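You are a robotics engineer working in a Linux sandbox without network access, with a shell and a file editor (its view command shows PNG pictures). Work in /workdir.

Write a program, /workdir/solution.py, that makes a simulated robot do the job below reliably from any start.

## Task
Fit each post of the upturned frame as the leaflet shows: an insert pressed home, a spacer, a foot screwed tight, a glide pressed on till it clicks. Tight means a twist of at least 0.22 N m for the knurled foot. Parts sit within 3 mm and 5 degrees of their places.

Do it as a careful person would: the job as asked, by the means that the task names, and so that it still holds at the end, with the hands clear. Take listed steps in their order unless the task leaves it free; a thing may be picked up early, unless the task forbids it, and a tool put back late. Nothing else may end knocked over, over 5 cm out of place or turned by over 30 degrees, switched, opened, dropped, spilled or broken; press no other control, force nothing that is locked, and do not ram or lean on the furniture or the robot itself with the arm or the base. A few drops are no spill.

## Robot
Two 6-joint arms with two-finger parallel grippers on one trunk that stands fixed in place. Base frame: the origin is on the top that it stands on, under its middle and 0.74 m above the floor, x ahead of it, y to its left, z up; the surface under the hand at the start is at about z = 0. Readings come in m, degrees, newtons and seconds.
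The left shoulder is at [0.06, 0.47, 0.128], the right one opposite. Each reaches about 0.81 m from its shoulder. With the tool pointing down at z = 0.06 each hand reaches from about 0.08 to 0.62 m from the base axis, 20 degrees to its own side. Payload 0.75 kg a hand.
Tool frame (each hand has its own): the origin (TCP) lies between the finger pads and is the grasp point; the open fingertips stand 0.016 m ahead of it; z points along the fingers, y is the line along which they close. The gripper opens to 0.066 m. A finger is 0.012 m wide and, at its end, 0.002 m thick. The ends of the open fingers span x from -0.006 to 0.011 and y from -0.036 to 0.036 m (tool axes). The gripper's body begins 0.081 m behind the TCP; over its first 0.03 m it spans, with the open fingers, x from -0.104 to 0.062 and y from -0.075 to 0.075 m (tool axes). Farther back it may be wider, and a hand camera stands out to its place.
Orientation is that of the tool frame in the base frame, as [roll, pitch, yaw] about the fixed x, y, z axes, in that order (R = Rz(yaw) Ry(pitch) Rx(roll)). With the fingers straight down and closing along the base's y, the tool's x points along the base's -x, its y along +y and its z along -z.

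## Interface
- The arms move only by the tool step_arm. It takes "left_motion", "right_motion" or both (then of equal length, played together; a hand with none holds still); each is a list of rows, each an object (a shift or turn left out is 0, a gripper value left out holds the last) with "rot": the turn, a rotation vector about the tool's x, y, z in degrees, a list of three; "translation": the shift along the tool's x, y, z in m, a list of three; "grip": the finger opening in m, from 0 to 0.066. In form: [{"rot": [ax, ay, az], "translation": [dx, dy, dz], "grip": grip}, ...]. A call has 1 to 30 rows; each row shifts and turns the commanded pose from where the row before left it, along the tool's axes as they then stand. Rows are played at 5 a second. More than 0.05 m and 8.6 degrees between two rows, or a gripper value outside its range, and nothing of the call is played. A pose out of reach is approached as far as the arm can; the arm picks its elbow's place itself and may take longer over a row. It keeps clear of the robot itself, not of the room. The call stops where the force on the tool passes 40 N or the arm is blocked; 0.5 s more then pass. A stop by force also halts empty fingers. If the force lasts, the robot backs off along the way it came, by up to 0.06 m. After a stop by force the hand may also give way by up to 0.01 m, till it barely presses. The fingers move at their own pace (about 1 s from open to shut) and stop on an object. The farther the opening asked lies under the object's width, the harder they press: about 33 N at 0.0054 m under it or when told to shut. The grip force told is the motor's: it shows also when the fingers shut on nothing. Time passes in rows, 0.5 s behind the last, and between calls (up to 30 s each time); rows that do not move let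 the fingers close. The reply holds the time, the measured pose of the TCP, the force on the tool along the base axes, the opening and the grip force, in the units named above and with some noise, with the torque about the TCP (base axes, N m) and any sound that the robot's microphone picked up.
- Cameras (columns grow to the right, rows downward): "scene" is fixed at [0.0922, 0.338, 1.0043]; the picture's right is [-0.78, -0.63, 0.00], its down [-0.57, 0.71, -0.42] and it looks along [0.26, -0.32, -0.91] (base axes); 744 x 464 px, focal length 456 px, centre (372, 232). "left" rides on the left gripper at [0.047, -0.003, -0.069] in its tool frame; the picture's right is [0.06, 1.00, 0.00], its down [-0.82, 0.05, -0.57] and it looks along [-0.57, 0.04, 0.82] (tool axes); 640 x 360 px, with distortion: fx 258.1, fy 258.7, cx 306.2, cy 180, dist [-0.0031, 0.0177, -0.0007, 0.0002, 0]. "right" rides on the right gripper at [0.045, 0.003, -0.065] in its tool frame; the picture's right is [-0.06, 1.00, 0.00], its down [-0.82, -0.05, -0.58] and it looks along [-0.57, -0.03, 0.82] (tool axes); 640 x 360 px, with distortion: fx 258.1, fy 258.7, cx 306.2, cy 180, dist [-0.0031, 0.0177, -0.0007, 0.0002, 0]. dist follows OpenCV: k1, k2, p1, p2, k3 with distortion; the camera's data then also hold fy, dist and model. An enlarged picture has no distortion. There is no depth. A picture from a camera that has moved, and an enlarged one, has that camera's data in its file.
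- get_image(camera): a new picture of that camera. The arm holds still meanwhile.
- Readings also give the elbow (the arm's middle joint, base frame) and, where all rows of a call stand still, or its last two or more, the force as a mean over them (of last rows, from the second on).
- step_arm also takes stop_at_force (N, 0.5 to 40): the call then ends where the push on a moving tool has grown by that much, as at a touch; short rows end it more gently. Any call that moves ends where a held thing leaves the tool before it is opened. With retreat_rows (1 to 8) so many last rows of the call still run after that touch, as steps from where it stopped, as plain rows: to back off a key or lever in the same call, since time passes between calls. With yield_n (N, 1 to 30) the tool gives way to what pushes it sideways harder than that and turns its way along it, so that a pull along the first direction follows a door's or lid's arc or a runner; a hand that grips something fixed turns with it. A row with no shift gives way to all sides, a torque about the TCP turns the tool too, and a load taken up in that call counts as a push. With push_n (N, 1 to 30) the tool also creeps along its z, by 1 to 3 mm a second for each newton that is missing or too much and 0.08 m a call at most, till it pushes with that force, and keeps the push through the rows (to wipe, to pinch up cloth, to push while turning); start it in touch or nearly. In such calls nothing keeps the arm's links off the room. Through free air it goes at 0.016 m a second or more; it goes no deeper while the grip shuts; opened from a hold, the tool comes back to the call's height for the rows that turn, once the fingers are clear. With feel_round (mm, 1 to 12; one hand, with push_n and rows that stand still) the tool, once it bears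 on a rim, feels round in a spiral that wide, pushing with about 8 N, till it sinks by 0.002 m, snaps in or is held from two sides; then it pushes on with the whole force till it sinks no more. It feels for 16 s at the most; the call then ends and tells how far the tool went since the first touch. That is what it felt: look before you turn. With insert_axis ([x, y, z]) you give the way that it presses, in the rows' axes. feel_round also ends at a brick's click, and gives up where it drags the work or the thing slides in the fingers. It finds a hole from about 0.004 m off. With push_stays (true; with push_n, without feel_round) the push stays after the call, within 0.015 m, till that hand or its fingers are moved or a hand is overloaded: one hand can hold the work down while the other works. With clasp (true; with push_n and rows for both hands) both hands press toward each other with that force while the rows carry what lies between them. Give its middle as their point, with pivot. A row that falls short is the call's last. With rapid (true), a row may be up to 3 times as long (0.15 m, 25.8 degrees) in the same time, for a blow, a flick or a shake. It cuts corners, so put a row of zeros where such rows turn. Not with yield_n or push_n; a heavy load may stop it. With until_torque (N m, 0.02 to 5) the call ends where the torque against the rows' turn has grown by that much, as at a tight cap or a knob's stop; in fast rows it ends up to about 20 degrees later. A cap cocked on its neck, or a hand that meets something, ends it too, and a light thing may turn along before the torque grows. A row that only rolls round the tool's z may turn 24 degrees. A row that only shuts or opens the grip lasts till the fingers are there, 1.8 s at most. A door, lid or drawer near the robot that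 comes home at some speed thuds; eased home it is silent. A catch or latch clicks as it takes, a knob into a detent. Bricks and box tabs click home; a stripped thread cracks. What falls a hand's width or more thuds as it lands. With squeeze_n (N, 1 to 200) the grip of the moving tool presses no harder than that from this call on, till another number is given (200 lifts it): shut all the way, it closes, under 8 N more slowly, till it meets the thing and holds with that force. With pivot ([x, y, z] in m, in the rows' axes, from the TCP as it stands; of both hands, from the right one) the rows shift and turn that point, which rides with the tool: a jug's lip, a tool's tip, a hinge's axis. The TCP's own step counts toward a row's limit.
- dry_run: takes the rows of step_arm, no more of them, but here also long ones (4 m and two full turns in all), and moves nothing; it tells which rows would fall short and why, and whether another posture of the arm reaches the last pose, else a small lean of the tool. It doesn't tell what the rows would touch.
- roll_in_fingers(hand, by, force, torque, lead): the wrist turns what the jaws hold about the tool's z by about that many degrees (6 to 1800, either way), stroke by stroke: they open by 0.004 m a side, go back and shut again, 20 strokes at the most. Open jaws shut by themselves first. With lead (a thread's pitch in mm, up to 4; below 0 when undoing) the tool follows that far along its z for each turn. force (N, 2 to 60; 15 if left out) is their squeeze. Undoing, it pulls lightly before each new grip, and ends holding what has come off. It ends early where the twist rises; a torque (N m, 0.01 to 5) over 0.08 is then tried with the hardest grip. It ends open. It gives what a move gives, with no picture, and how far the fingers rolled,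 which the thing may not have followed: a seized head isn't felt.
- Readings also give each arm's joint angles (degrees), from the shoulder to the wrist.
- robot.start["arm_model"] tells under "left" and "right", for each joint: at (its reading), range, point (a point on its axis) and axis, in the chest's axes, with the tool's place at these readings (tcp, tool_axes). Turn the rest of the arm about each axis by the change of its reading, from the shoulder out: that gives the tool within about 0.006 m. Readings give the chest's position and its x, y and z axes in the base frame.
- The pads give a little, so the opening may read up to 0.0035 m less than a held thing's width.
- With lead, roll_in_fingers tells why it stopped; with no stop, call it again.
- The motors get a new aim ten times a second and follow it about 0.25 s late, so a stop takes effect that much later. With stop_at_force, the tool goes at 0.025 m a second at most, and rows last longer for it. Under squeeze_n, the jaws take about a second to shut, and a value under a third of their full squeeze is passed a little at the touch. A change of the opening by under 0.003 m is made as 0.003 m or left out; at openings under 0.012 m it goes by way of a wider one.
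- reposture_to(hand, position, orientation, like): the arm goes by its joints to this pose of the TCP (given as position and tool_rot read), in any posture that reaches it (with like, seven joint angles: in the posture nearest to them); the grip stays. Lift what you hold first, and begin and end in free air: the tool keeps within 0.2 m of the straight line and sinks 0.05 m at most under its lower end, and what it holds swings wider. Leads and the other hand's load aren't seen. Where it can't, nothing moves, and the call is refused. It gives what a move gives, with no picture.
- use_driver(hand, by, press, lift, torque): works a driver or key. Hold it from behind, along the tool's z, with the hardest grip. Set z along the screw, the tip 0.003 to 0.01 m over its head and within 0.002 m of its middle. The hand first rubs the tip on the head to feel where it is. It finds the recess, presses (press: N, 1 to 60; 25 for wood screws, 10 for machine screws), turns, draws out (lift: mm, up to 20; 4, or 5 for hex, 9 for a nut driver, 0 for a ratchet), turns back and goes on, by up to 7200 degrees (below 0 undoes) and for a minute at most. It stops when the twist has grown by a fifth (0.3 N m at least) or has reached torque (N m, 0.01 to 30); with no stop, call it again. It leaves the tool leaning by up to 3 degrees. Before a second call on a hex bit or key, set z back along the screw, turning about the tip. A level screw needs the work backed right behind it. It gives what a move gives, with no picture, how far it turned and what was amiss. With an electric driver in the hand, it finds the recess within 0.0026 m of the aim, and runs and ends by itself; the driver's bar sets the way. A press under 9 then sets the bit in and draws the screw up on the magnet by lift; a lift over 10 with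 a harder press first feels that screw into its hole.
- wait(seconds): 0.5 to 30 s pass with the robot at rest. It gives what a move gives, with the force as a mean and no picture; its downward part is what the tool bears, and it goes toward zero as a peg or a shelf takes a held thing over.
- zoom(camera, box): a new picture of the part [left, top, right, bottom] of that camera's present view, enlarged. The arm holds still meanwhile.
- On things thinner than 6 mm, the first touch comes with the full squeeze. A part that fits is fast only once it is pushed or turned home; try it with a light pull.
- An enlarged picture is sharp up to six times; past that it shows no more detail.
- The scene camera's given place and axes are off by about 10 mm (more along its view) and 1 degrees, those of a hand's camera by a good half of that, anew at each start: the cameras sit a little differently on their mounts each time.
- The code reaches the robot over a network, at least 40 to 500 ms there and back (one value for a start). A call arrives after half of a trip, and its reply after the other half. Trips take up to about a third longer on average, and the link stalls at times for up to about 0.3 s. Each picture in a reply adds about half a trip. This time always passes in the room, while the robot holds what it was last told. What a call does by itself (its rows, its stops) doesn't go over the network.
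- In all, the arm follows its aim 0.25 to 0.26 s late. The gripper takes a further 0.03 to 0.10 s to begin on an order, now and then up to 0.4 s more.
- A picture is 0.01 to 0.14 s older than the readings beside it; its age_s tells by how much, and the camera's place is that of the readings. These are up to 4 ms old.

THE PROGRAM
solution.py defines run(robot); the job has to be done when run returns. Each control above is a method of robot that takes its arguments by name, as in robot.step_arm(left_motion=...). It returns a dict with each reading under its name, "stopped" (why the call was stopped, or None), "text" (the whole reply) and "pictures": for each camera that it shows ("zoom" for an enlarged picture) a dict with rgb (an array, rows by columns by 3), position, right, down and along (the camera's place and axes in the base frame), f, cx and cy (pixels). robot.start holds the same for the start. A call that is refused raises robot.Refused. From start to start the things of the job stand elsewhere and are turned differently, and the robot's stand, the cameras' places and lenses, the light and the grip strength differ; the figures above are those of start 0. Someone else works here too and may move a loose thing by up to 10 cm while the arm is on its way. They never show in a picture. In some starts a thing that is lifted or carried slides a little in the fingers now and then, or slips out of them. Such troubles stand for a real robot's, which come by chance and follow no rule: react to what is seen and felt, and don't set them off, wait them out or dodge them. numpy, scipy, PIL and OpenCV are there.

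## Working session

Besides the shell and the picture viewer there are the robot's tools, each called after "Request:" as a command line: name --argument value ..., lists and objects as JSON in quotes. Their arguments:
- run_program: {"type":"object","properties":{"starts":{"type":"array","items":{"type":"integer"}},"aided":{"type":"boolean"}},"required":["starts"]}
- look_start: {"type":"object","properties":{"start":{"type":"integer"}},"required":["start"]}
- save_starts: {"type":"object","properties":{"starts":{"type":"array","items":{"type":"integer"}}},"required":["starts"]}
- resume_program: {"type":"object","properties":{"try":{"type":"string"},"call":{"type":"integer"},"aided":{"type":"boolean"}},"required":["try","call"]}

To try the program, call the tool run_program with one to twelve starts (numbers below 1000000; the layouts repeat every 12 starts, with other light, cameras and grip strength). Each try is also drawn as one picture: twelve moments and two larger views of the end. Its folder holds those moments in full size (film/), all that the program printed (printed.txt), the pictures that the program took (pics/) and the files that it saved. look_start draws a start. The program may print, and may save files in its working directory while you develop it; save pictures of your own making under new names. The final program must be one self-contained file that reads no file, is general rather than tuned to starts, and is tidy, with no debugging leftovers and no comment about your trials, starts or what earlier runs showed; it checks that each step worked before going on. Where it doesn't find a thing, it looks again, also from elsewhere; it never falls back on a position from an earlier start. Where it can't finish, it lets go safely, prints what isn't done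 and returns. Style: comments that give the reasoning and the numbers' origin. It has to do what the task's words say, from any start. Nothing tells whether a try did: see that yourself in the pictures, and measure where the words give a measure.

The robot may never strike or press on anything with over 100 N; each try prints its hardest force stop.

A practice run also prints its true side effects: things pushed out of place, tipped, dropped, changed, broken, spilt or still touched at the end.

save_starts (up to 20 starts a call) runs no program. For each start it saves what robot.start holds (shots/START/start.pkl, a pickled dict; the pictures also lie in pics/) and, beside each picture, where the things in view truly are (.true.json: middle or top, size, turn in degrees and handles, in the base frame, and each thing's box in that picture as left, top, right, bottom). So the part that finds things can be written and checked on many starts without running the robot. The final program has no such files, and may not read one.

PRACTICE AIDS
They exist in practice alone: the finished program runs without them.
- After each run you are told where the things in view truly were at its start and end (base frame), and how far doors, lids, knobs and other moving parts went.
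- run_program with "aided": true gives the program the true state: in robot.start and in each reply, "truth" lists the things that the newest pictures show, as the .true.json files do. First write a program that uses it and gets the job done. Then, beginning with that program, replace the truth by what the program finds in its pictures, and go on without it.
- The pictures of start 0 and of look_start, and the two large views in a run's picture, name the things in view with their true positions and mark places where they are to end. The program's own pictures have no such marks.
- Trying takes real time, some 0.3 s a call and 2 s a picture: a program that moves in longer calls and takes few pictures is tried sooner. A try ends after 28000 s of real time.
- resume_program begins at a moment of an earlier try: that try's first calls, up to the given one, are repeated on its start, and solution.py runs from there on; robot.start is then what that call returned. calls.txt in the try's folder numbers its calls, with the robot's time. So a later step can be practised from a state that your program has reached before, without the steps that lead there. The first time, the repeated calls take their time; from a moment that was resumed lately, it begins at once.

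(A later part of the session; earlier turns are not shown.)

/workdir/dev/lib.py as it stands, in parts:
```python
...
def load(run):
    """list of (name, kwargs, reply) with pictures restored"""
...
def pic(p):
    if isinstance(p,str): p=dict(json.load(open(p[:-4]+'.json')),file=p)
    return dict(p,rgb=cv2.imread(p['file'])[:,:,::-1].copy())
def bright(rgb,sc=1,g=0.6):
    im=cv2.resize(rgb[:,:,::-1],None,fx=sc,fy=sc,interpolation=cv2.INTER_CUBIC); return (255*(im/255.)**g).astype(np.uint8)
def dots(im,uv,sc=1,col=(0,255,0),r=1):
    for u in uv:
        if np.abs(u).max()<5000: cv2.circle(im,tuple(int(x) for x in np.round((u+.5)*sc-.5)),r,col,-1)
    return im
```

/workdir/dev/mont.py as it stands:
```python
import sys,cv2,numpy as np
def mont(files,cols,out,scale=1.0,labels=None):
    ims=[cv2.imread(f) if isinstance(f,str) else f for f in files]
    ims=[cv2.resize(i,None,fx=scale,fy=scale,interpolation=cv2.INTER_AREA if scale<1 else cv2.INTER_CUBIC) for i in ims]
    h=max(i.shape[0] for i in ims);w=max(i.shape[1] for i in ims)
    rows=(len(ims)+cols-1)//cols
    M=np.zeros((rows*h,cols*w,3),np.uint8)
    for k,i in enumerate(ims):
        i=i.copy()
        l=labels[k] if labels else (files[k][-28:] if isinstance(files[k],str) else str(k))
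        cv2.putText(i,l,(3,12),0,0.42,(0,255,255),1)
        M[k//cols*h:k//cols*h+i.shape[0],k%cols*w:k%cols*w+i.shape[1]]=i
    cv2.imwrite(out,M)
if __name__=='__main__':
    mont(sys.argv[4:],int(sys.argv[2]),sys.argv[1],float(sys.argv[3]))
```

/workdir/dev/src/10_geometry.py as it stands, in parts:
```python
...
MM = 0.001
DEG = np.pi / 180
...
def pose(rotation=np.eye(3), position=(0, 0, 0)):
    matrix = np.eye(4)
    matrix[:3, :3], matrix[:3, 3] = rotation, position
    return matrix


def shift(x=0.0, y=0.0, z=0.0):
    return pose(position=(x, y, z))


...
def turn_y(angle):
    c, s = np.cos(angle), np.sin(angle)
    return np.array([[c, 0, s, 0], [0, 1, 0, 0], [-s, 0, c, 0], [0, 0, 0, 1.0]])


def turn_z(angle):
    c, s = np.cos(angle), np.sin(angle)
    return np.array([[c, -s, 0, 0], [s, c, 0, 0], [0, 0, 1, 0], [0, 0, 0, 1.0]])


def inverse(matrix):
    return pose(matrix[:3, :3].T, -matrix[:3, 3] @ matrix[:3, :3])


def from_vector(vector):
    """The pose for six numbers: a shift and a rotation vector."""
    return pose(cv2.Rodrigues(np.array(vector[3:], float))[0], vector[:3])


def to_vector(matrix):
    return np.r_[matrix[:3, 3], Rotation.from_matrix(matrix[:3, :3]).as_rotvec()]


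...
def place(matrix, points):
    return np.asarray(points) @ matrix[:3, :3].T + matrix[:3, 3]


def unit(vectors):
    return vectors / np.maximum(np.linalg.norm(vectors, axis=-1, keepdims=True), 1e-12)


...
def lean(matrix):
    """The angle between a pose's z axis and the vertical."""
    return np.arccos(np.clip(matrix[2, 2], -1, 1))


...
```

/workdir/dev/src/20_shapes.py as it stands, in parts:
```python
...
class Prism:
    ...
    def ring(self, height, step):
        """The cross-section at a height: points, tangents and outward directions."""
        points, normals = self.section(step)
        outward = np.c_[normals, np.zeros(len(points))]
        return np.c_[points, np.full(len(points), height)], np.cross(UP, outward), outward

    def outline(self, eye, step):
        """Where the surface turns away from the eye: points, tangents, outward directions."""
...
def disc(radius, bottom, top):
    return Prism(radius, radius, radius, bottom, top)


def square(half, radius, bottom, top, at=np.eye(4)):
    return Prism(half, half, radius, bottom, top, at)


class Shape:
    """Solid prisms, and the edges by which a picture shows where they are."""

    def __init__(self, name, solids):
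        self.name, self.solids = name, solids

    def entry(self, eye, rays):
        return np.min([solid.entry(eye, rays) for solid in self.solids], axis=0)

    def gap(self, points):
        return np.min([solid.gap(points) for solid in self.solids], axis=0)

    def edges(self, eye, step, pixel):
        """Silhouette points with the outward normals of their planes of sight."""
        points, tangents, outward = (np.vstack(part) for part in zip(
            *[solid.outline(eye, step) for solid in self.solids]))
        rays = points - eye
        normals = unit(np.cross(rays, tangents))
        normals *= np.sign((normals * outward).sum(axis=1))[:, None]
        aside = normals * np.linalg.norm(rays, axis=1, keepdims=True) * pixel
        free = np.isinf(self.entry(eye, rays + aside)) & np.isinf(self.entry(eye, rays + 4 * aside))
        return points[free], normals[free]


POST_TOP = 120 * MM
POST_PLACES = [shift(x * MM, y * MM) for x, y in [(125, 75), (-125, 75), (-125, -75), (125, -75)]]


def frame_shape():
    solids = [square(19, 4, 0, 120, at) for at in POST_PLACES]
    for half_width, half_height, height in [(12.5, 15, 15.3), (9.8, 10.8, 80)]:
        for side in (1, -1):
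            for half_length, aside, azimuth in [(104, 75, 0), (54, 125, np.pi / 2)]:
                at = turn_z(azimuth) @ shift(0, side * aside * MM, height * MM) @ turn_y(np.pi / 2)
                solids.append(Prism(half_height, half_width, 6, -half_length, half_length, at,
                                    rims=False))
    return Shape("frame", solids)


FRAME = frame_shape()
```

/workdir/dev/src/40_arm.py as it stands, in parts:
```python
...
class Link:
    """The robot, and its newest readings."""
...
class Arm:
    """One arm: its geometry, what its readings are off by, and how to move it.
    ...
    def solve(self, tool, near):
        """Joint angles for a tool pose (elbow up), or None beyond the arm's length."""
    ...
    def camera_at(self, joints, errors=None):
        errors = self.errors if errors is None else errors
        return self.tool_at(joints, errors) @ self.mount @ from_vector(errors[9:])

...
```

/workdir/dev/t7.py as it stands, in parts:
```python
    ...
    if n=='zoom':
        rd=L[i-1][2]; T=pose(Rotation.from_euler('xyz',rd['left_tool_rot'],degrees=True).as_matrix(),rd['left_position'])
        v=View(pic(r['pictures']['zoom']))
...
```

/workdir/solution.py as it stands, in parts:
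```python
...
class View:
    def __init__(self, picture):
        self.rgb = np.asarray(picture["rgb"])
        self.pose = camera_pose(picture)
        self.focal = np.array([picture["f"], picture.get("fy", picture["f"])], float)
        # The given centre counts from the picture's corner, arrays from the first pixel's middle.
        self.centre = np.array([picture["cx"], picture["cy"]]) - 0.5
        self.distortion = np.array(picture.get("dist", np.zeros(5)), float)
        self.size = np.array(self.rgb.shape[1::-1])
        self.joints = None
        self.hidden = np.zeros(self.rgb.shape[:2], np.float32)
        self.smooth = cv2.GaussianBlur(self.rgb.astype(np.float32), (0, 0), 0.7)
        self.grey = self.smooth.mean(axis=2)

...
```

View /workdir/dev/a.png

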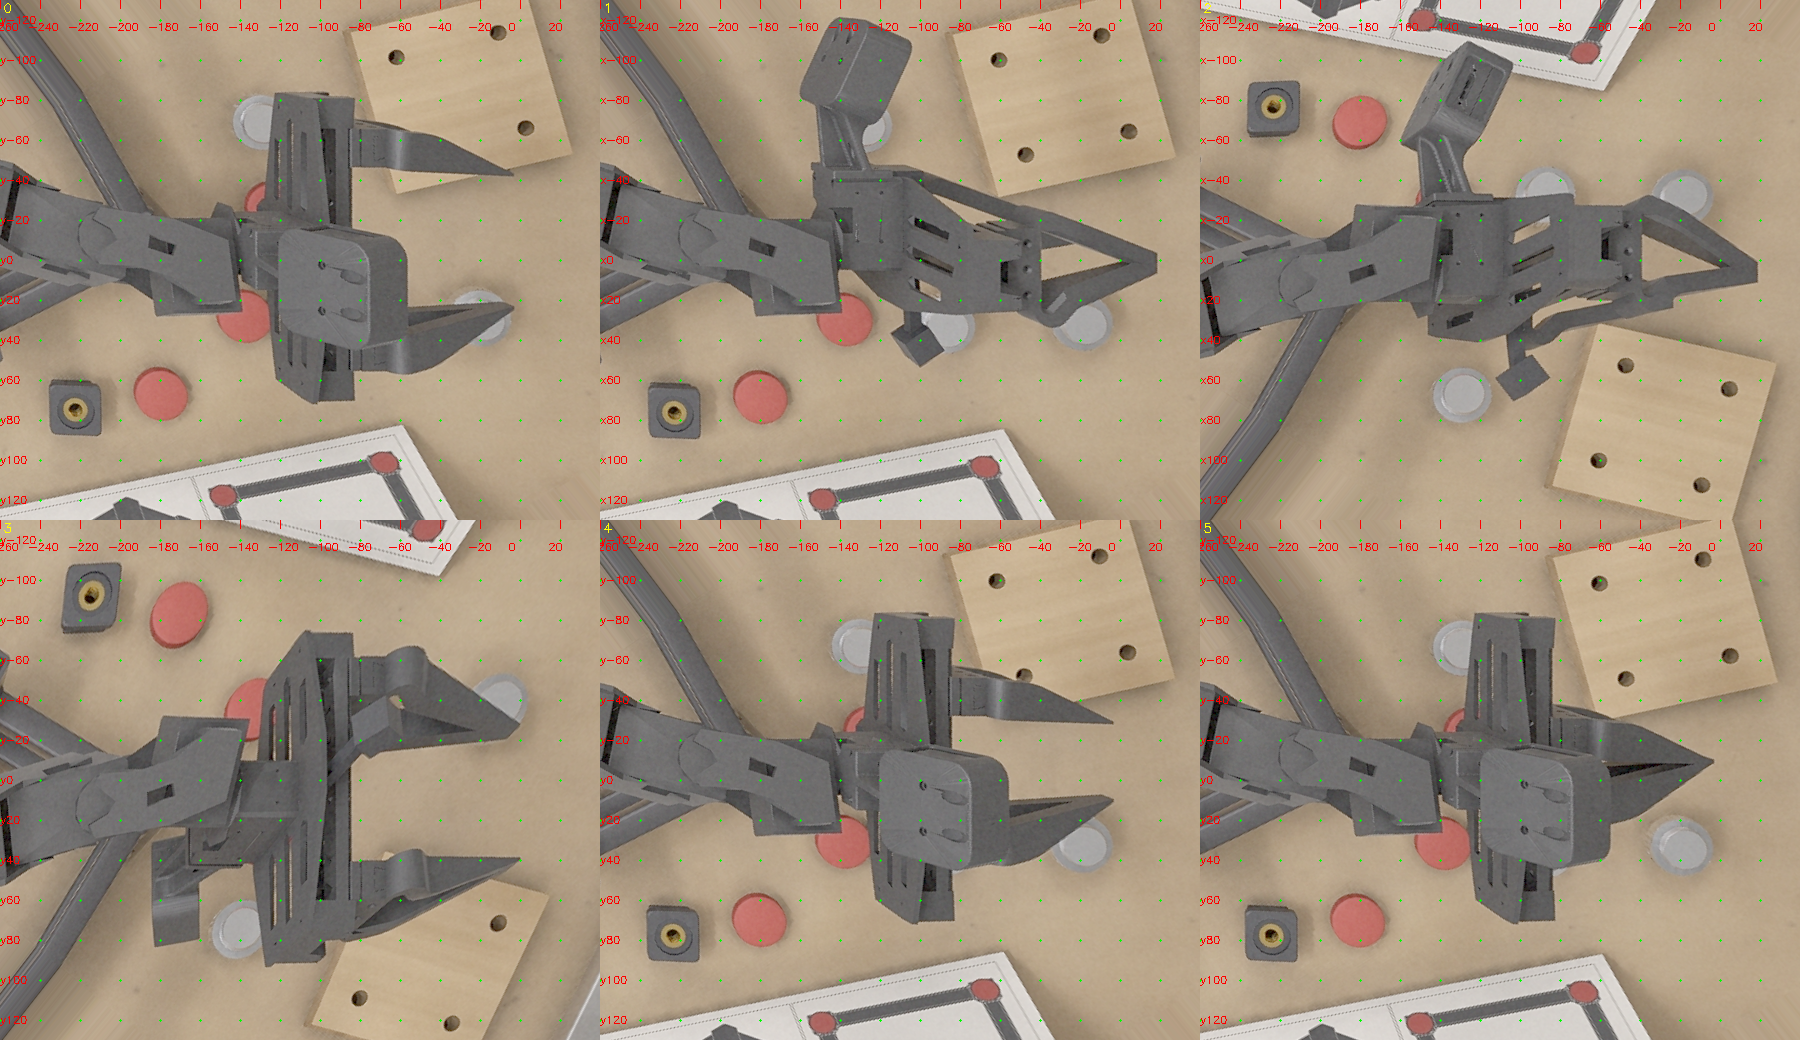

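```bash
cd /workdir
python3 - <<'E'
s=open('/workdir/dev/src/20_shapes.py').read()
a=s.index('class Shape:'); b=s.index('POST_TOP')
s=s[:a]+'''class Shape:
    """Solid prisms, and the edges by which a picture shows where they are.

    Marks are further rings that show on it: (prism, height in mm, side it is seen from, how many
    mm it may lie under the surface).
    """

    def __init__(self, name, solids, marks=(), dark=False):
        self.name, self.solids, self.marks, self.dark = name, solids, marks, dark

    def entry(self, eye, rays):
        return np.min([solid.entry(eye, rays) for solid in self.solids], axis=0)

    def gap(self, points):
        return np.min([solid.gap(points) for solid in self.solids], axis=0)

    def edges(self, eye, step, pixel):
        """Edge points, tangents, normals of their planes of sight, and which are silhouette."""
        pieces = [solid.outline(eye, step) for solid in self.solids]
        on_outline = sum(len(piece[0]) for piece in pieces)
        sunk = [np.full(on_outline, np.nan)]
        for prism, height, side, depth in self.marks:
            points, tangents, outward = prism.ring(height * MM, step)
            points = place(prism.at, points)
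            # At a grazing angle a ring cannot be told from its neighbours.
            facing = unit(eye - points)[:, 2] * side > 0.35
            pieces.append((points[facing], tangents[facing], outward[facing]))
            sunk.append(np.full(facing.sum(), depth * MM))
        points, tangents, outward = (np.vstack(part) for part in zip(*pieces))
        sunk = np.concatenate(sunk)
        rays = points - eye
        ranges = np.linalg.norm(rays, axis=1)
        normals = unit(np.cross(rays, tangents))
        normals *= np.sign((normals * outward).sum(axis=1))[:, None]
        aside = normals * ranges[:, None] * pixel
        free = np.isinf(self.entry(eye, rays + aside)) & np.isinf(self.entry(eye, rays + 4 * aside))
        silhouette = np.isnan(sunk)
        keep = free & silhouette
        if self.marks:
            open_to_view = (1 - self.entry(eye, rays)) * ranges < 0.5 * MM + 2 * sunk
            keep |= open_to_view & ~free
        return points[keep], tangents[keep], normals[keep], silhouette[keep]


'''+s[b:]
s=s.replace('return Shape("frame", solids)','return Shape("frame", solids, dark=True)')
s+='''INSERT = Shape("insert", [square(19, 4, 20, 28.6), square(16.5, 2, 0, 20)],
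               marks=[(disc(8.5, 0, 0), 26, 1, 3)], dark=True)
SPACER = Shape("spacer", [disc(13, 0, 12)],
               marks=[(disc(5.7, 0, 0), 12, 1, 0), (disc(5.7, 0, 0), 0, -1, 0)])
FOOT = Shape("foot", [disc(5, 0, 22), disc(21, 22, 34), disc(15, 34, 40)],
             marks=[(disc(15, 0, 0), 40, 1, 0), (disc(20.5, 0, 0), 34, 1, 0)])
GLIDE = Shape("glide", [disc(19.5, 0, 12)])

'''
open('/workdir/dev/src/20_shapes.py','w').write(s)
E
cat > dev/src/30_view.py <<'E'

# ---------------------------------------------------------------------------
# Pictures
# ---------------------------------------------------------------------------

def camera_pose(picture):
    axes = np.array([picture["right"], picture["down"], picture["along"]]).T
    return pose(Rotation.from_matrix(axes).as_matrix(), picture["position"])


def sample(image, pixels):
    """The image's values at pixel positions of any array shape."""
    flat = np.clip(pixels, -1e4, 1e4).astype(np.float32).reshape(-1, 2)
    # cv2.remap wants a map of moderate width and height.
    padded = np.resize(flat, (len(flat) // 256 + 1, 256, 2))
    values = cv2.remap(image, padded, None, cv2.INTER_LINEAR, borderMode=cv2.BORDER_REPLICATE)
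    values = values.reshape(-1, *image.shape[2:])[:len(flat)]
    return values.reshape(pixels.shape[:-1] + image.shape[2:])


class View:
    """A picture with its camera, and the maps that edges are looked for in."""

    def __init__(self, picture):
        self.rgb = np.asarray(picture["rgb"])
        self.pose = camera_pose(picture)
        self.focal = np.array([picture["f"], picture.get("fy", picture["f"])], float)
        # The given centre counts from the picture's corner, arrays from the first pixel's middle.
        self.centre = np.array([picture["cx"], picture["cy"]]) - 0.5
        self.distortion = np.array(picture.get("dist", np.zeros(5)), float)
        self.size = np.array(self.rgb.shape[1::-1])
        self.joints = None
        self.hidden = np.zeros(self.rgb.shape[:2], np.float32)
        self.smooth = cv2.GaussianBlur(self.rgb.astype(np.float32), (0, 0), 0.7)
        red, green, blue = np.moveaxis(self.smooth, 2, 0)
        # Brightness, redness and yellowness. Steps in them are later divided by the brightness
        # around, so that shade and exposure matter little; colour counts more, since a shadow's
        # edge has none.
        self.channels = np.dstack([(red + green + blue) / 3, red - green, (red + green) / 2 - blue])
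        self.fields = {}

    @property
    def eye(self):
        return self.pose[:3, 3]

    def project(self, points):
        points = place(inverse(self.pose), points)
        flat = points[..., :2] / np.maximum(points[..., 2:], 1e-3)
        x, y = flat[..., 0], flat[..., 1]
        k1, k2, p1, p2, k3 = self.distortion
        r2 = np.minimum(x * x + y * y, 4.0)
        radial = 1 + r2 * (k1 + r2 * (k2 + r2 * k3))
        bent = np.stack([x * radial + 2 * p1 * x * y + p2 * (r2 + 2 * x * x),
                         y * radial + 2 * p2 * x * y + p1 * (r2 + 2 * y * y)], axis=-1)
        return bent * self.focal + self.centre

    def rays(self, pixels):
        flat = ((np.asarray(pixels, float) - self.centre) / self.focal).reshape(-1, 1, 2)
        flat = cv2.undistortPoints(flat, np.eye(3), self.distortion)[:, 0]
        return np.c_[flat, np.ones(len(flat))] @ self.pose[:3, :3].T

    def on_level(self, pixels, height):
        """Where the pixels' rays meet a level plane."""
        rays = self.rays(pixels)
        return self.eye + rays * (height - self.eye[2]) / np.minimum(rays[:, 2:], -1e-3)

    def shows(self, points, blockers=()):
        """Which points lie in the picture, behind neither the fingers nor a blocker."""
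        pixels = self.project(points)
        seen = np.all((pixels > 2) & (pixels < self.size - 3), axis=-1)
        seen &= sample(self.hidden, pixels) < 0.5
        for thing in blockers:
            back = inverse(thing.pose)
            eye = place(back, self.eye)
            seen[seen] = thing.shape.entry(eye, place(back, points[seen]) - eye) > 1
        return seen

    def edge_field(self, blur):
        """Per pixel the direction across the edge there, as a doubled angle of length up to 1."""
        if blur not in self.fields:
            level = cv2.GaussianBlur(self.channels[..., 0], (0, 0), 1.5)[..., None] + DARK_LEVEL
            dx = cv2.Sobel(self.channels, cv2.CV_32F, 1, 0, scale=0.25) / level
            dy = cv2.Sobel(self.channels, cv2.CV_32F, 0, 1, scale=0.25) / level
            field = np.dstack([(dx * dx - dy * dy).sum(axis=2), (2 * dx * dy).sum(axis=2)])
            field /= (dx * dx + dy * dy).sum(axis=2)[..., None] + (2 * FAINT_EDGE) ** 2
            field[cv2.dilate(self.hidden, np.ones((3, 3))) > 0] = 0
            self.fields[blur] = cv2.GaussianBlur(field, (0, 0), blur)
        return self.fields[blur]


DARK_LEVEL = 25     # grey levels; keeps the grain in black areas from counting as edges
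FAINT_EDGE = 0.07   # the smallest relative step over two pixels that stands out from the grain


class Thing:
    """A shape at a pose."""

    def __init__(self, shape, at):
        self.shape, self.pose = shape, at

    def gap(self, points):
        return self.shape.gap(place(inverse(self.pose), points))


class Edges:
    """The edges that a thing should show in a view, as short pieces."""

    def __init__(self, view, thing, blockers=(), spacing=3.0):
        eye = place(inverse(thing.pose), view.eye)
        pixel = 1 / view.focal[0]
        step = np.clip(spacing * pixel * np.linalg.norm(eye), 0.8 * MM, 4 * MM)
        points, tangents, normals, silhouette = thing.shape.edges(eye, step, pixel)
        self.total = len(points)
        points = place(thing.pose, points)
        seen = view.shows(points, blockers)
        self.view, self.points = view, points[seen]
        self.normals = normals[seen] @ thing.pose[:3, :3].T
        self.rising = silhouette[seen] & thing.shape.dark
        self.pixels = view.project(self.points)
        tiny = 0.1 * MM
        along = unit(view.project(self.points + tiny * tangents[seen] @ thing.pose[:3, :3].T) - self.pixels)
        across = along[:, ::-1] * [1, -1]
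        gain = ((view.project(self.points + tiny * self.normals) - self.pixels) * across).sum(axis=1)
        self.across, self.gain = across * np.sign(gain)[:, None], np.abs(gain) / tiny

    def slopes(self, about):
        """Pixels that each piece moves outward per shift and turn in the axes of a pose."""
        local, normals = place(inverse(about), self.points), self.normals @ about[:3, :3]
        return np.c_[normals, np.cross(local, normals)] * self.gain[:, None]

    def offsets(self, window):
        """How far outward the picture's edge lies from each piece, and how strong it is."""
        steps = np.arange(-window - 1.5, window + 1.6, 0.5)
        profile = sample(self.view.channels,
                         self.pixels[:, None] + steps[:, None] * self.across[:, None])
        change = profile[:, 4:] - profile[:, :-4]
        strength = np.linalg.norm(change, axis=2)
        # A black thing is darker than whatever lies behind it.
        strength[self.rising] = np.maximum(change[self.rising, :, 0], 0)
        steps = steps[2:-2]
        level = (profile[:, 4:, 0] + profile[:, :-4, 0]) / 2 + DARK_LEVEL
        before, here, after = strength[:, :-2], strength[:, 1:-1], strength[:, 2:]
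        peaks = np.where((here >= before) & (here > after), here / level[:, 1:-1], 0)
        rows = np.arange(len(peaks))
        best = np.argmax(np.sqrt(peaks) * np.exp(-0.5 * (steps[1:-1] / window) ** 2), axis=1)
        before, here, after = before[rows, best], here[rows, best], after[rows, best]
        vertex = 0.25 * (before - after) / np.minimum(before - 2 * here + after, -1e-6)
        return steps[best + 1] + np.clip(vertex, -0.25, 0.25), peaks[rows, best]

    def agreement(self, moves, blur):
        """For each move (a pose applied in the base frame): how well the picture bears it out."""
        moved = np.einsum("hij,nj->hni", moves[:, :3, :3], self.points) + moves[:, None, :3, 3]
        x, y = self.across.T
        field = sample(self.view.edge_field(blur), self.view.project(moved))
        return (field * np.c_[x * x - y * y, 2 * x * y]).sum(axis=(1, 2))


class Fit:
    """A thing's pose refined on the edges in some views.

    `spread` tells how far it may lie from where it was thought to be, as standard deviations of
    shift and turn in the axes of the pose `about`. `quality` is the share of its visible edges
    that the pictures show within a pixel, `seen` the share of its edges that is in view.
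    """

    def __init__(self, views, thing, spread, about=None, blockers=(), windows=(4, 2.5, 1.5, 1.5),
                 start=None):
        about = thing.pose if about is None else about
        rest = inverse(about) @ thing.pose
        prior = np.diag(1 / np.maximum(spread, 1e-6) ** 2)
        self.shape, self.pose = thing.shape, thing.pose if start is None else start
        for window in windows:
            edges = [Edges(view, self, blockers) for view in views]
            moved = self.pose @ inverse(rest)
            slopes = np.vstack([each.slopes(moved) for each in edges])
            offsets, strengths = np.hstack([each.offsets(window) for each in edges])
            so_far, step = to_vector(inverse(about) @ moved), np.zeros(6)
            # Neighbouring pieces err alike, so each counts as a measurement good to 1 pixel.
            for scale in window * np.array([1, 0.6, 0.35, 0.25, 0.25]):
                misses = offsets - slopes @ step
                weights = (strengths > FAINT_EDGE) / (1 + (misses / scale) ** 2)
                self.information = slopes.T @ (slopes * weights[:, None])
                step = np.linalg.solve(self.information + prior,
                                       slopes.T @ (weights * offsets) - prior @ so_far)
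            self.pose = moved @ from_vector(step) @ rest
        self.count = len(offsets)
        self.support = ((strengths > FAINT_EDGE) & (np.abs(offsets - slopes @ step) < 1)).sum()
        self.quality = self.support / max(self.count, 1)
        self.seen = self.count / max(sum(each.total for each in edges), 1)

    def gap(self, points):
        return self.shape.gap(place(inverse(self.pose), points))

E
cat > dev/t8.py <<'E'
from lib import *
class FakeRobot:
    def __init__(s,L): s.start=dict(L[0][2]); s.start['pictures']={c:pic(p) for c,p in s.start['pictures'].items()}
L=load('006*'); link=Link(FakeRobot(L)); a=Arm(link,'left')
a.errors[:9]=np.r_[np.array([-0.8,0.1,-0.1,2.2,0.7,-2.0])*DEG,0.0027,-0.0015,0]
ct=np.array([-4.2,6.9,0.5])*MM; cr=np.array([0.1,-0.1,-0.3])*DEG; M=a.mount[:3,:3]; a.errors[9:]=np.r_[M.T@ct,M.T@cr]
def mk(p):
    v=View(pic(p)); v.joints=a.solve(v.pose@inverse(a.mount),np.zeros(6)); v.pose=a.camera_at(v.joints); return v
Z=[mk(r['pictures']['zoom']) for n,k,r in L if n=='zoom']
N=[mk(r['pictures']['left']) for n,k,r in L if n=='get_image' and r['pictures']['left']['file']][:12]
def show(v,th,sc=3,rad=110,c=None):
    e=Edges(v,th,spacing=5); im=dots(bright(v.rgb,sc,0.7),e.pixels,sc); c=(e.pixels.mean(0)*sc).astype(int); r=rad*sc
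    im=cv2.copyMakeBorder(im,r,r,r,r,0); return im[c[1]:c[1]+2*r,c[0]:c[0]+2*r]
if __name__=='__main__':
    ims=[]; sp=np.array([5e-3,5e-3,1e-5,1e-5,1e-5,0.1])
    lying=shift(0.13,0.104,0.015)
    for sh,T,vs in ((INSERT,shift(.395,.471)@turn_z(-5*DEG),[0,1]),(SPACER,shift(.233,.424),[3,4]),(FOOT,shift(.139,.156),[6]),(GLIDE,shift(.48,.071),[9])):
        f=Fit([Z[i] for i in vs],Thing(sh,T),sp,windows=(12,8,4,2,2)); print(sh.name,f.quality,to_vector(inverse(T)@f.pose)*1000)
        ims.append(show(Z[vs[-1]],f,2,100))
    f=Fit([Z[6]],Thing(FOOT,shift(.14,.017)),sp,windows=(12,8,4,2,2)); ims.append(show(Z[6],f,4,50)); print(f.quality,f.pose[:3,3])
    best=None
    for az in range(0,360,15):
        c=Z[7].on_level([[335,205]],0.019)[0]
        T=shift(*c)@turn_z(az*DEG)@turn_y(60*DEG)@shift(z=-0.028)
        f=Fit([Z[7]],Thing(FOOT,T),np.array([.01,.01,.003,.3,.3,.3]),about=shift(*c),windows=(12,12,8,8,4,2,2))
        if best is None or f.quality>best.quality: best=f
    print(best.quality,lean(best.pose)/DEG,best.pose[:3,3]); ims.append(show(Z[7],best,2,100))
    mont(ims,3,'a.png',1.3)
E
cd dev; python3 t8.py
```

```text
Traceback (most recent call last):
  File "/workdir/dev/t8.py", line 10, in <module>
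    N=[mk(r['pictures']['left']) for n,k,r in L if n=='get_image' and r['pictures']['left']['file']][:12]
       ~~^^^^^^^^^^^^^^^^^^^^^^^
  File "/workdir/dev/t8.py", line 8, in mk
    v=View(pic(p)); v.joints=a.solve(v.pose@inverse(a.mount),np.zeros(6)); v.pose=a.camera_at(v.joints); return v
                                                                                  ~~~~~~~~~~~^^^^^^^^^^
  File "/workdir/dev/src/40_arm.py", line 79, in camera_at
    return self.tool_at(joints, errors) @ self.mount @ from_vector(errors[9:])
           ~~~~~~~~~~~~^^^^^^^^^^^^^^^^
  File "/workdir/dev/src/40_arm.py", line 75, in tool_at
    return shift(*errors[6:9]) @ self.links(joints + errors[:6])[2]
                                            ~~~~~~~^~~~~~~~~~~~
TypeError: unsupported operand type(s) for +: 'NoneType' and 'float'
```

View /workdir/dev/a.png

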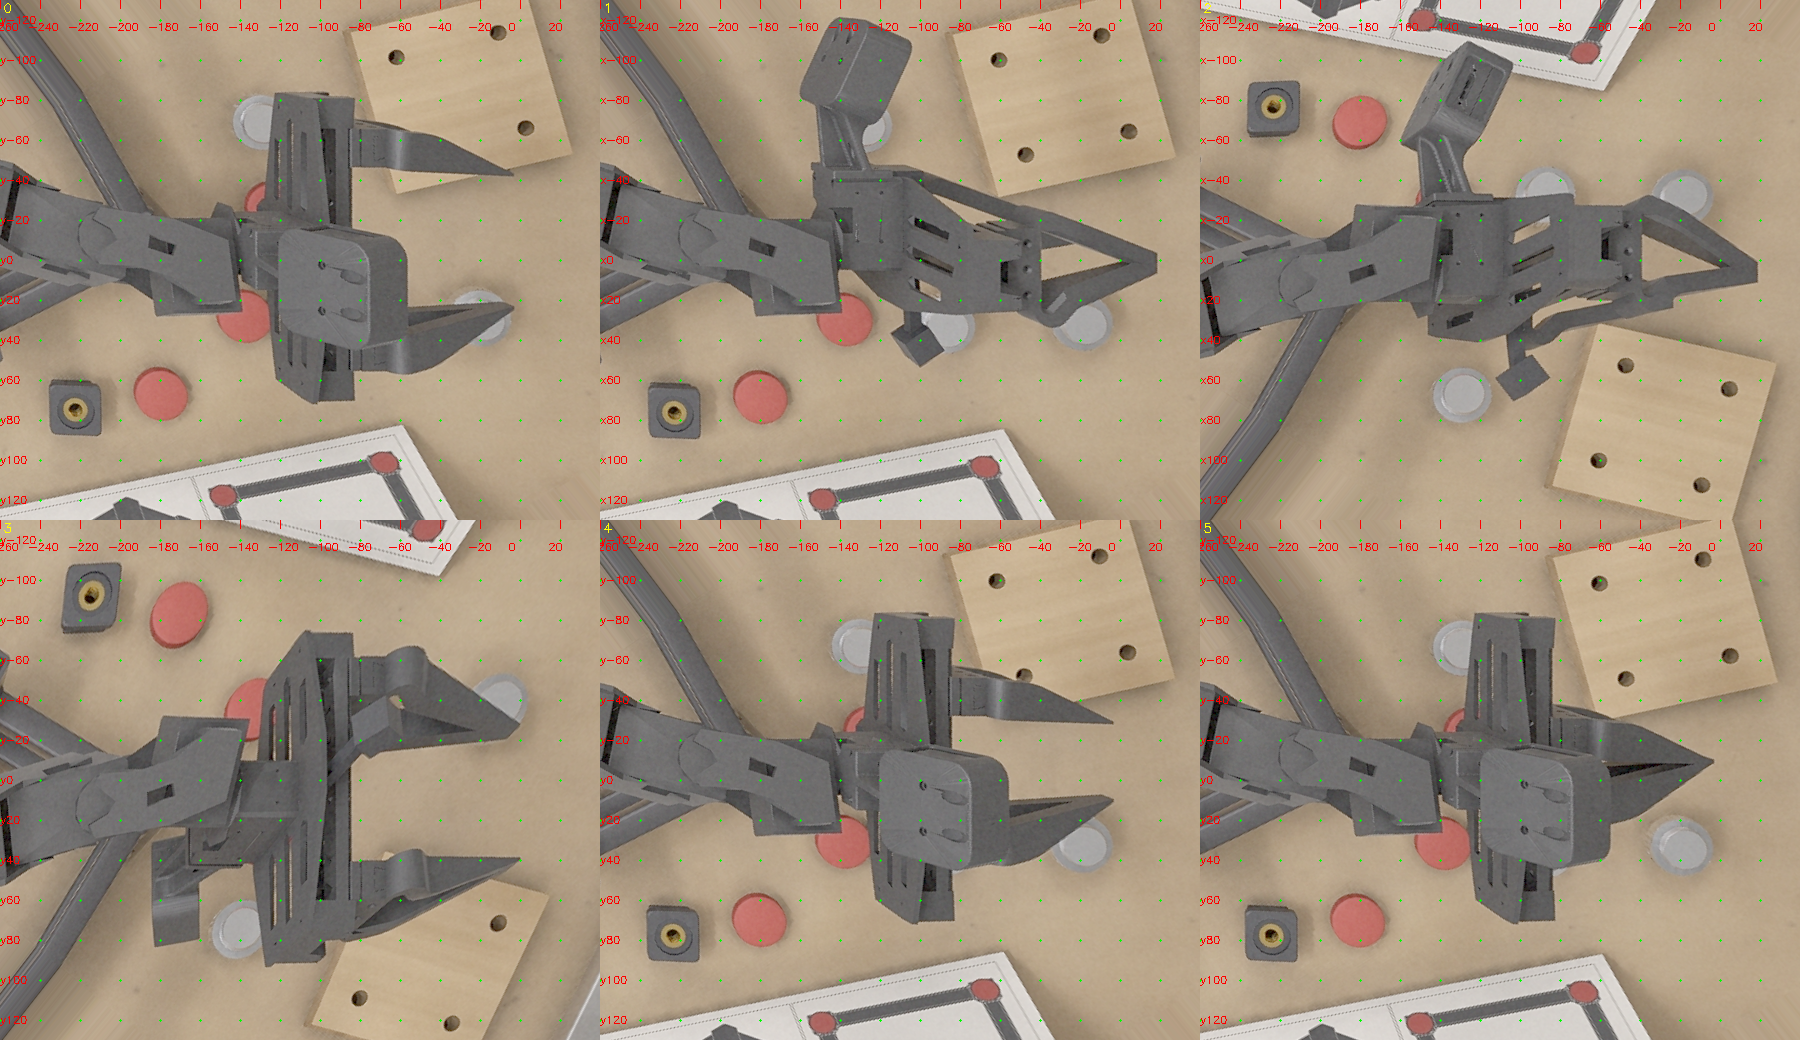

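```bash
cd /workdir && ls dev dev/src && wc -l dev/src/*.py
```

```text
dev:
a.png
b.png
base.py
build.py
cams.pkl
e1.py
e2.py
e3.py
e4.py
e5.py
kin.py
lib.py
mont.py
rec.py
src
t1.py
t2.py
t3.py
t4.py
t5.py
t6.py
t7.py
t8.py
v0.py
v1.py

dev/src:
10_geometry.py
20_shapes.py
30_view.py
40_arm.py
   91 dev/src/10_geometry.py
  160 dev/src/20_shapes.py
  193 dev/src/30_view.py
  155 dev/src/40_arm.py
  599 total
```

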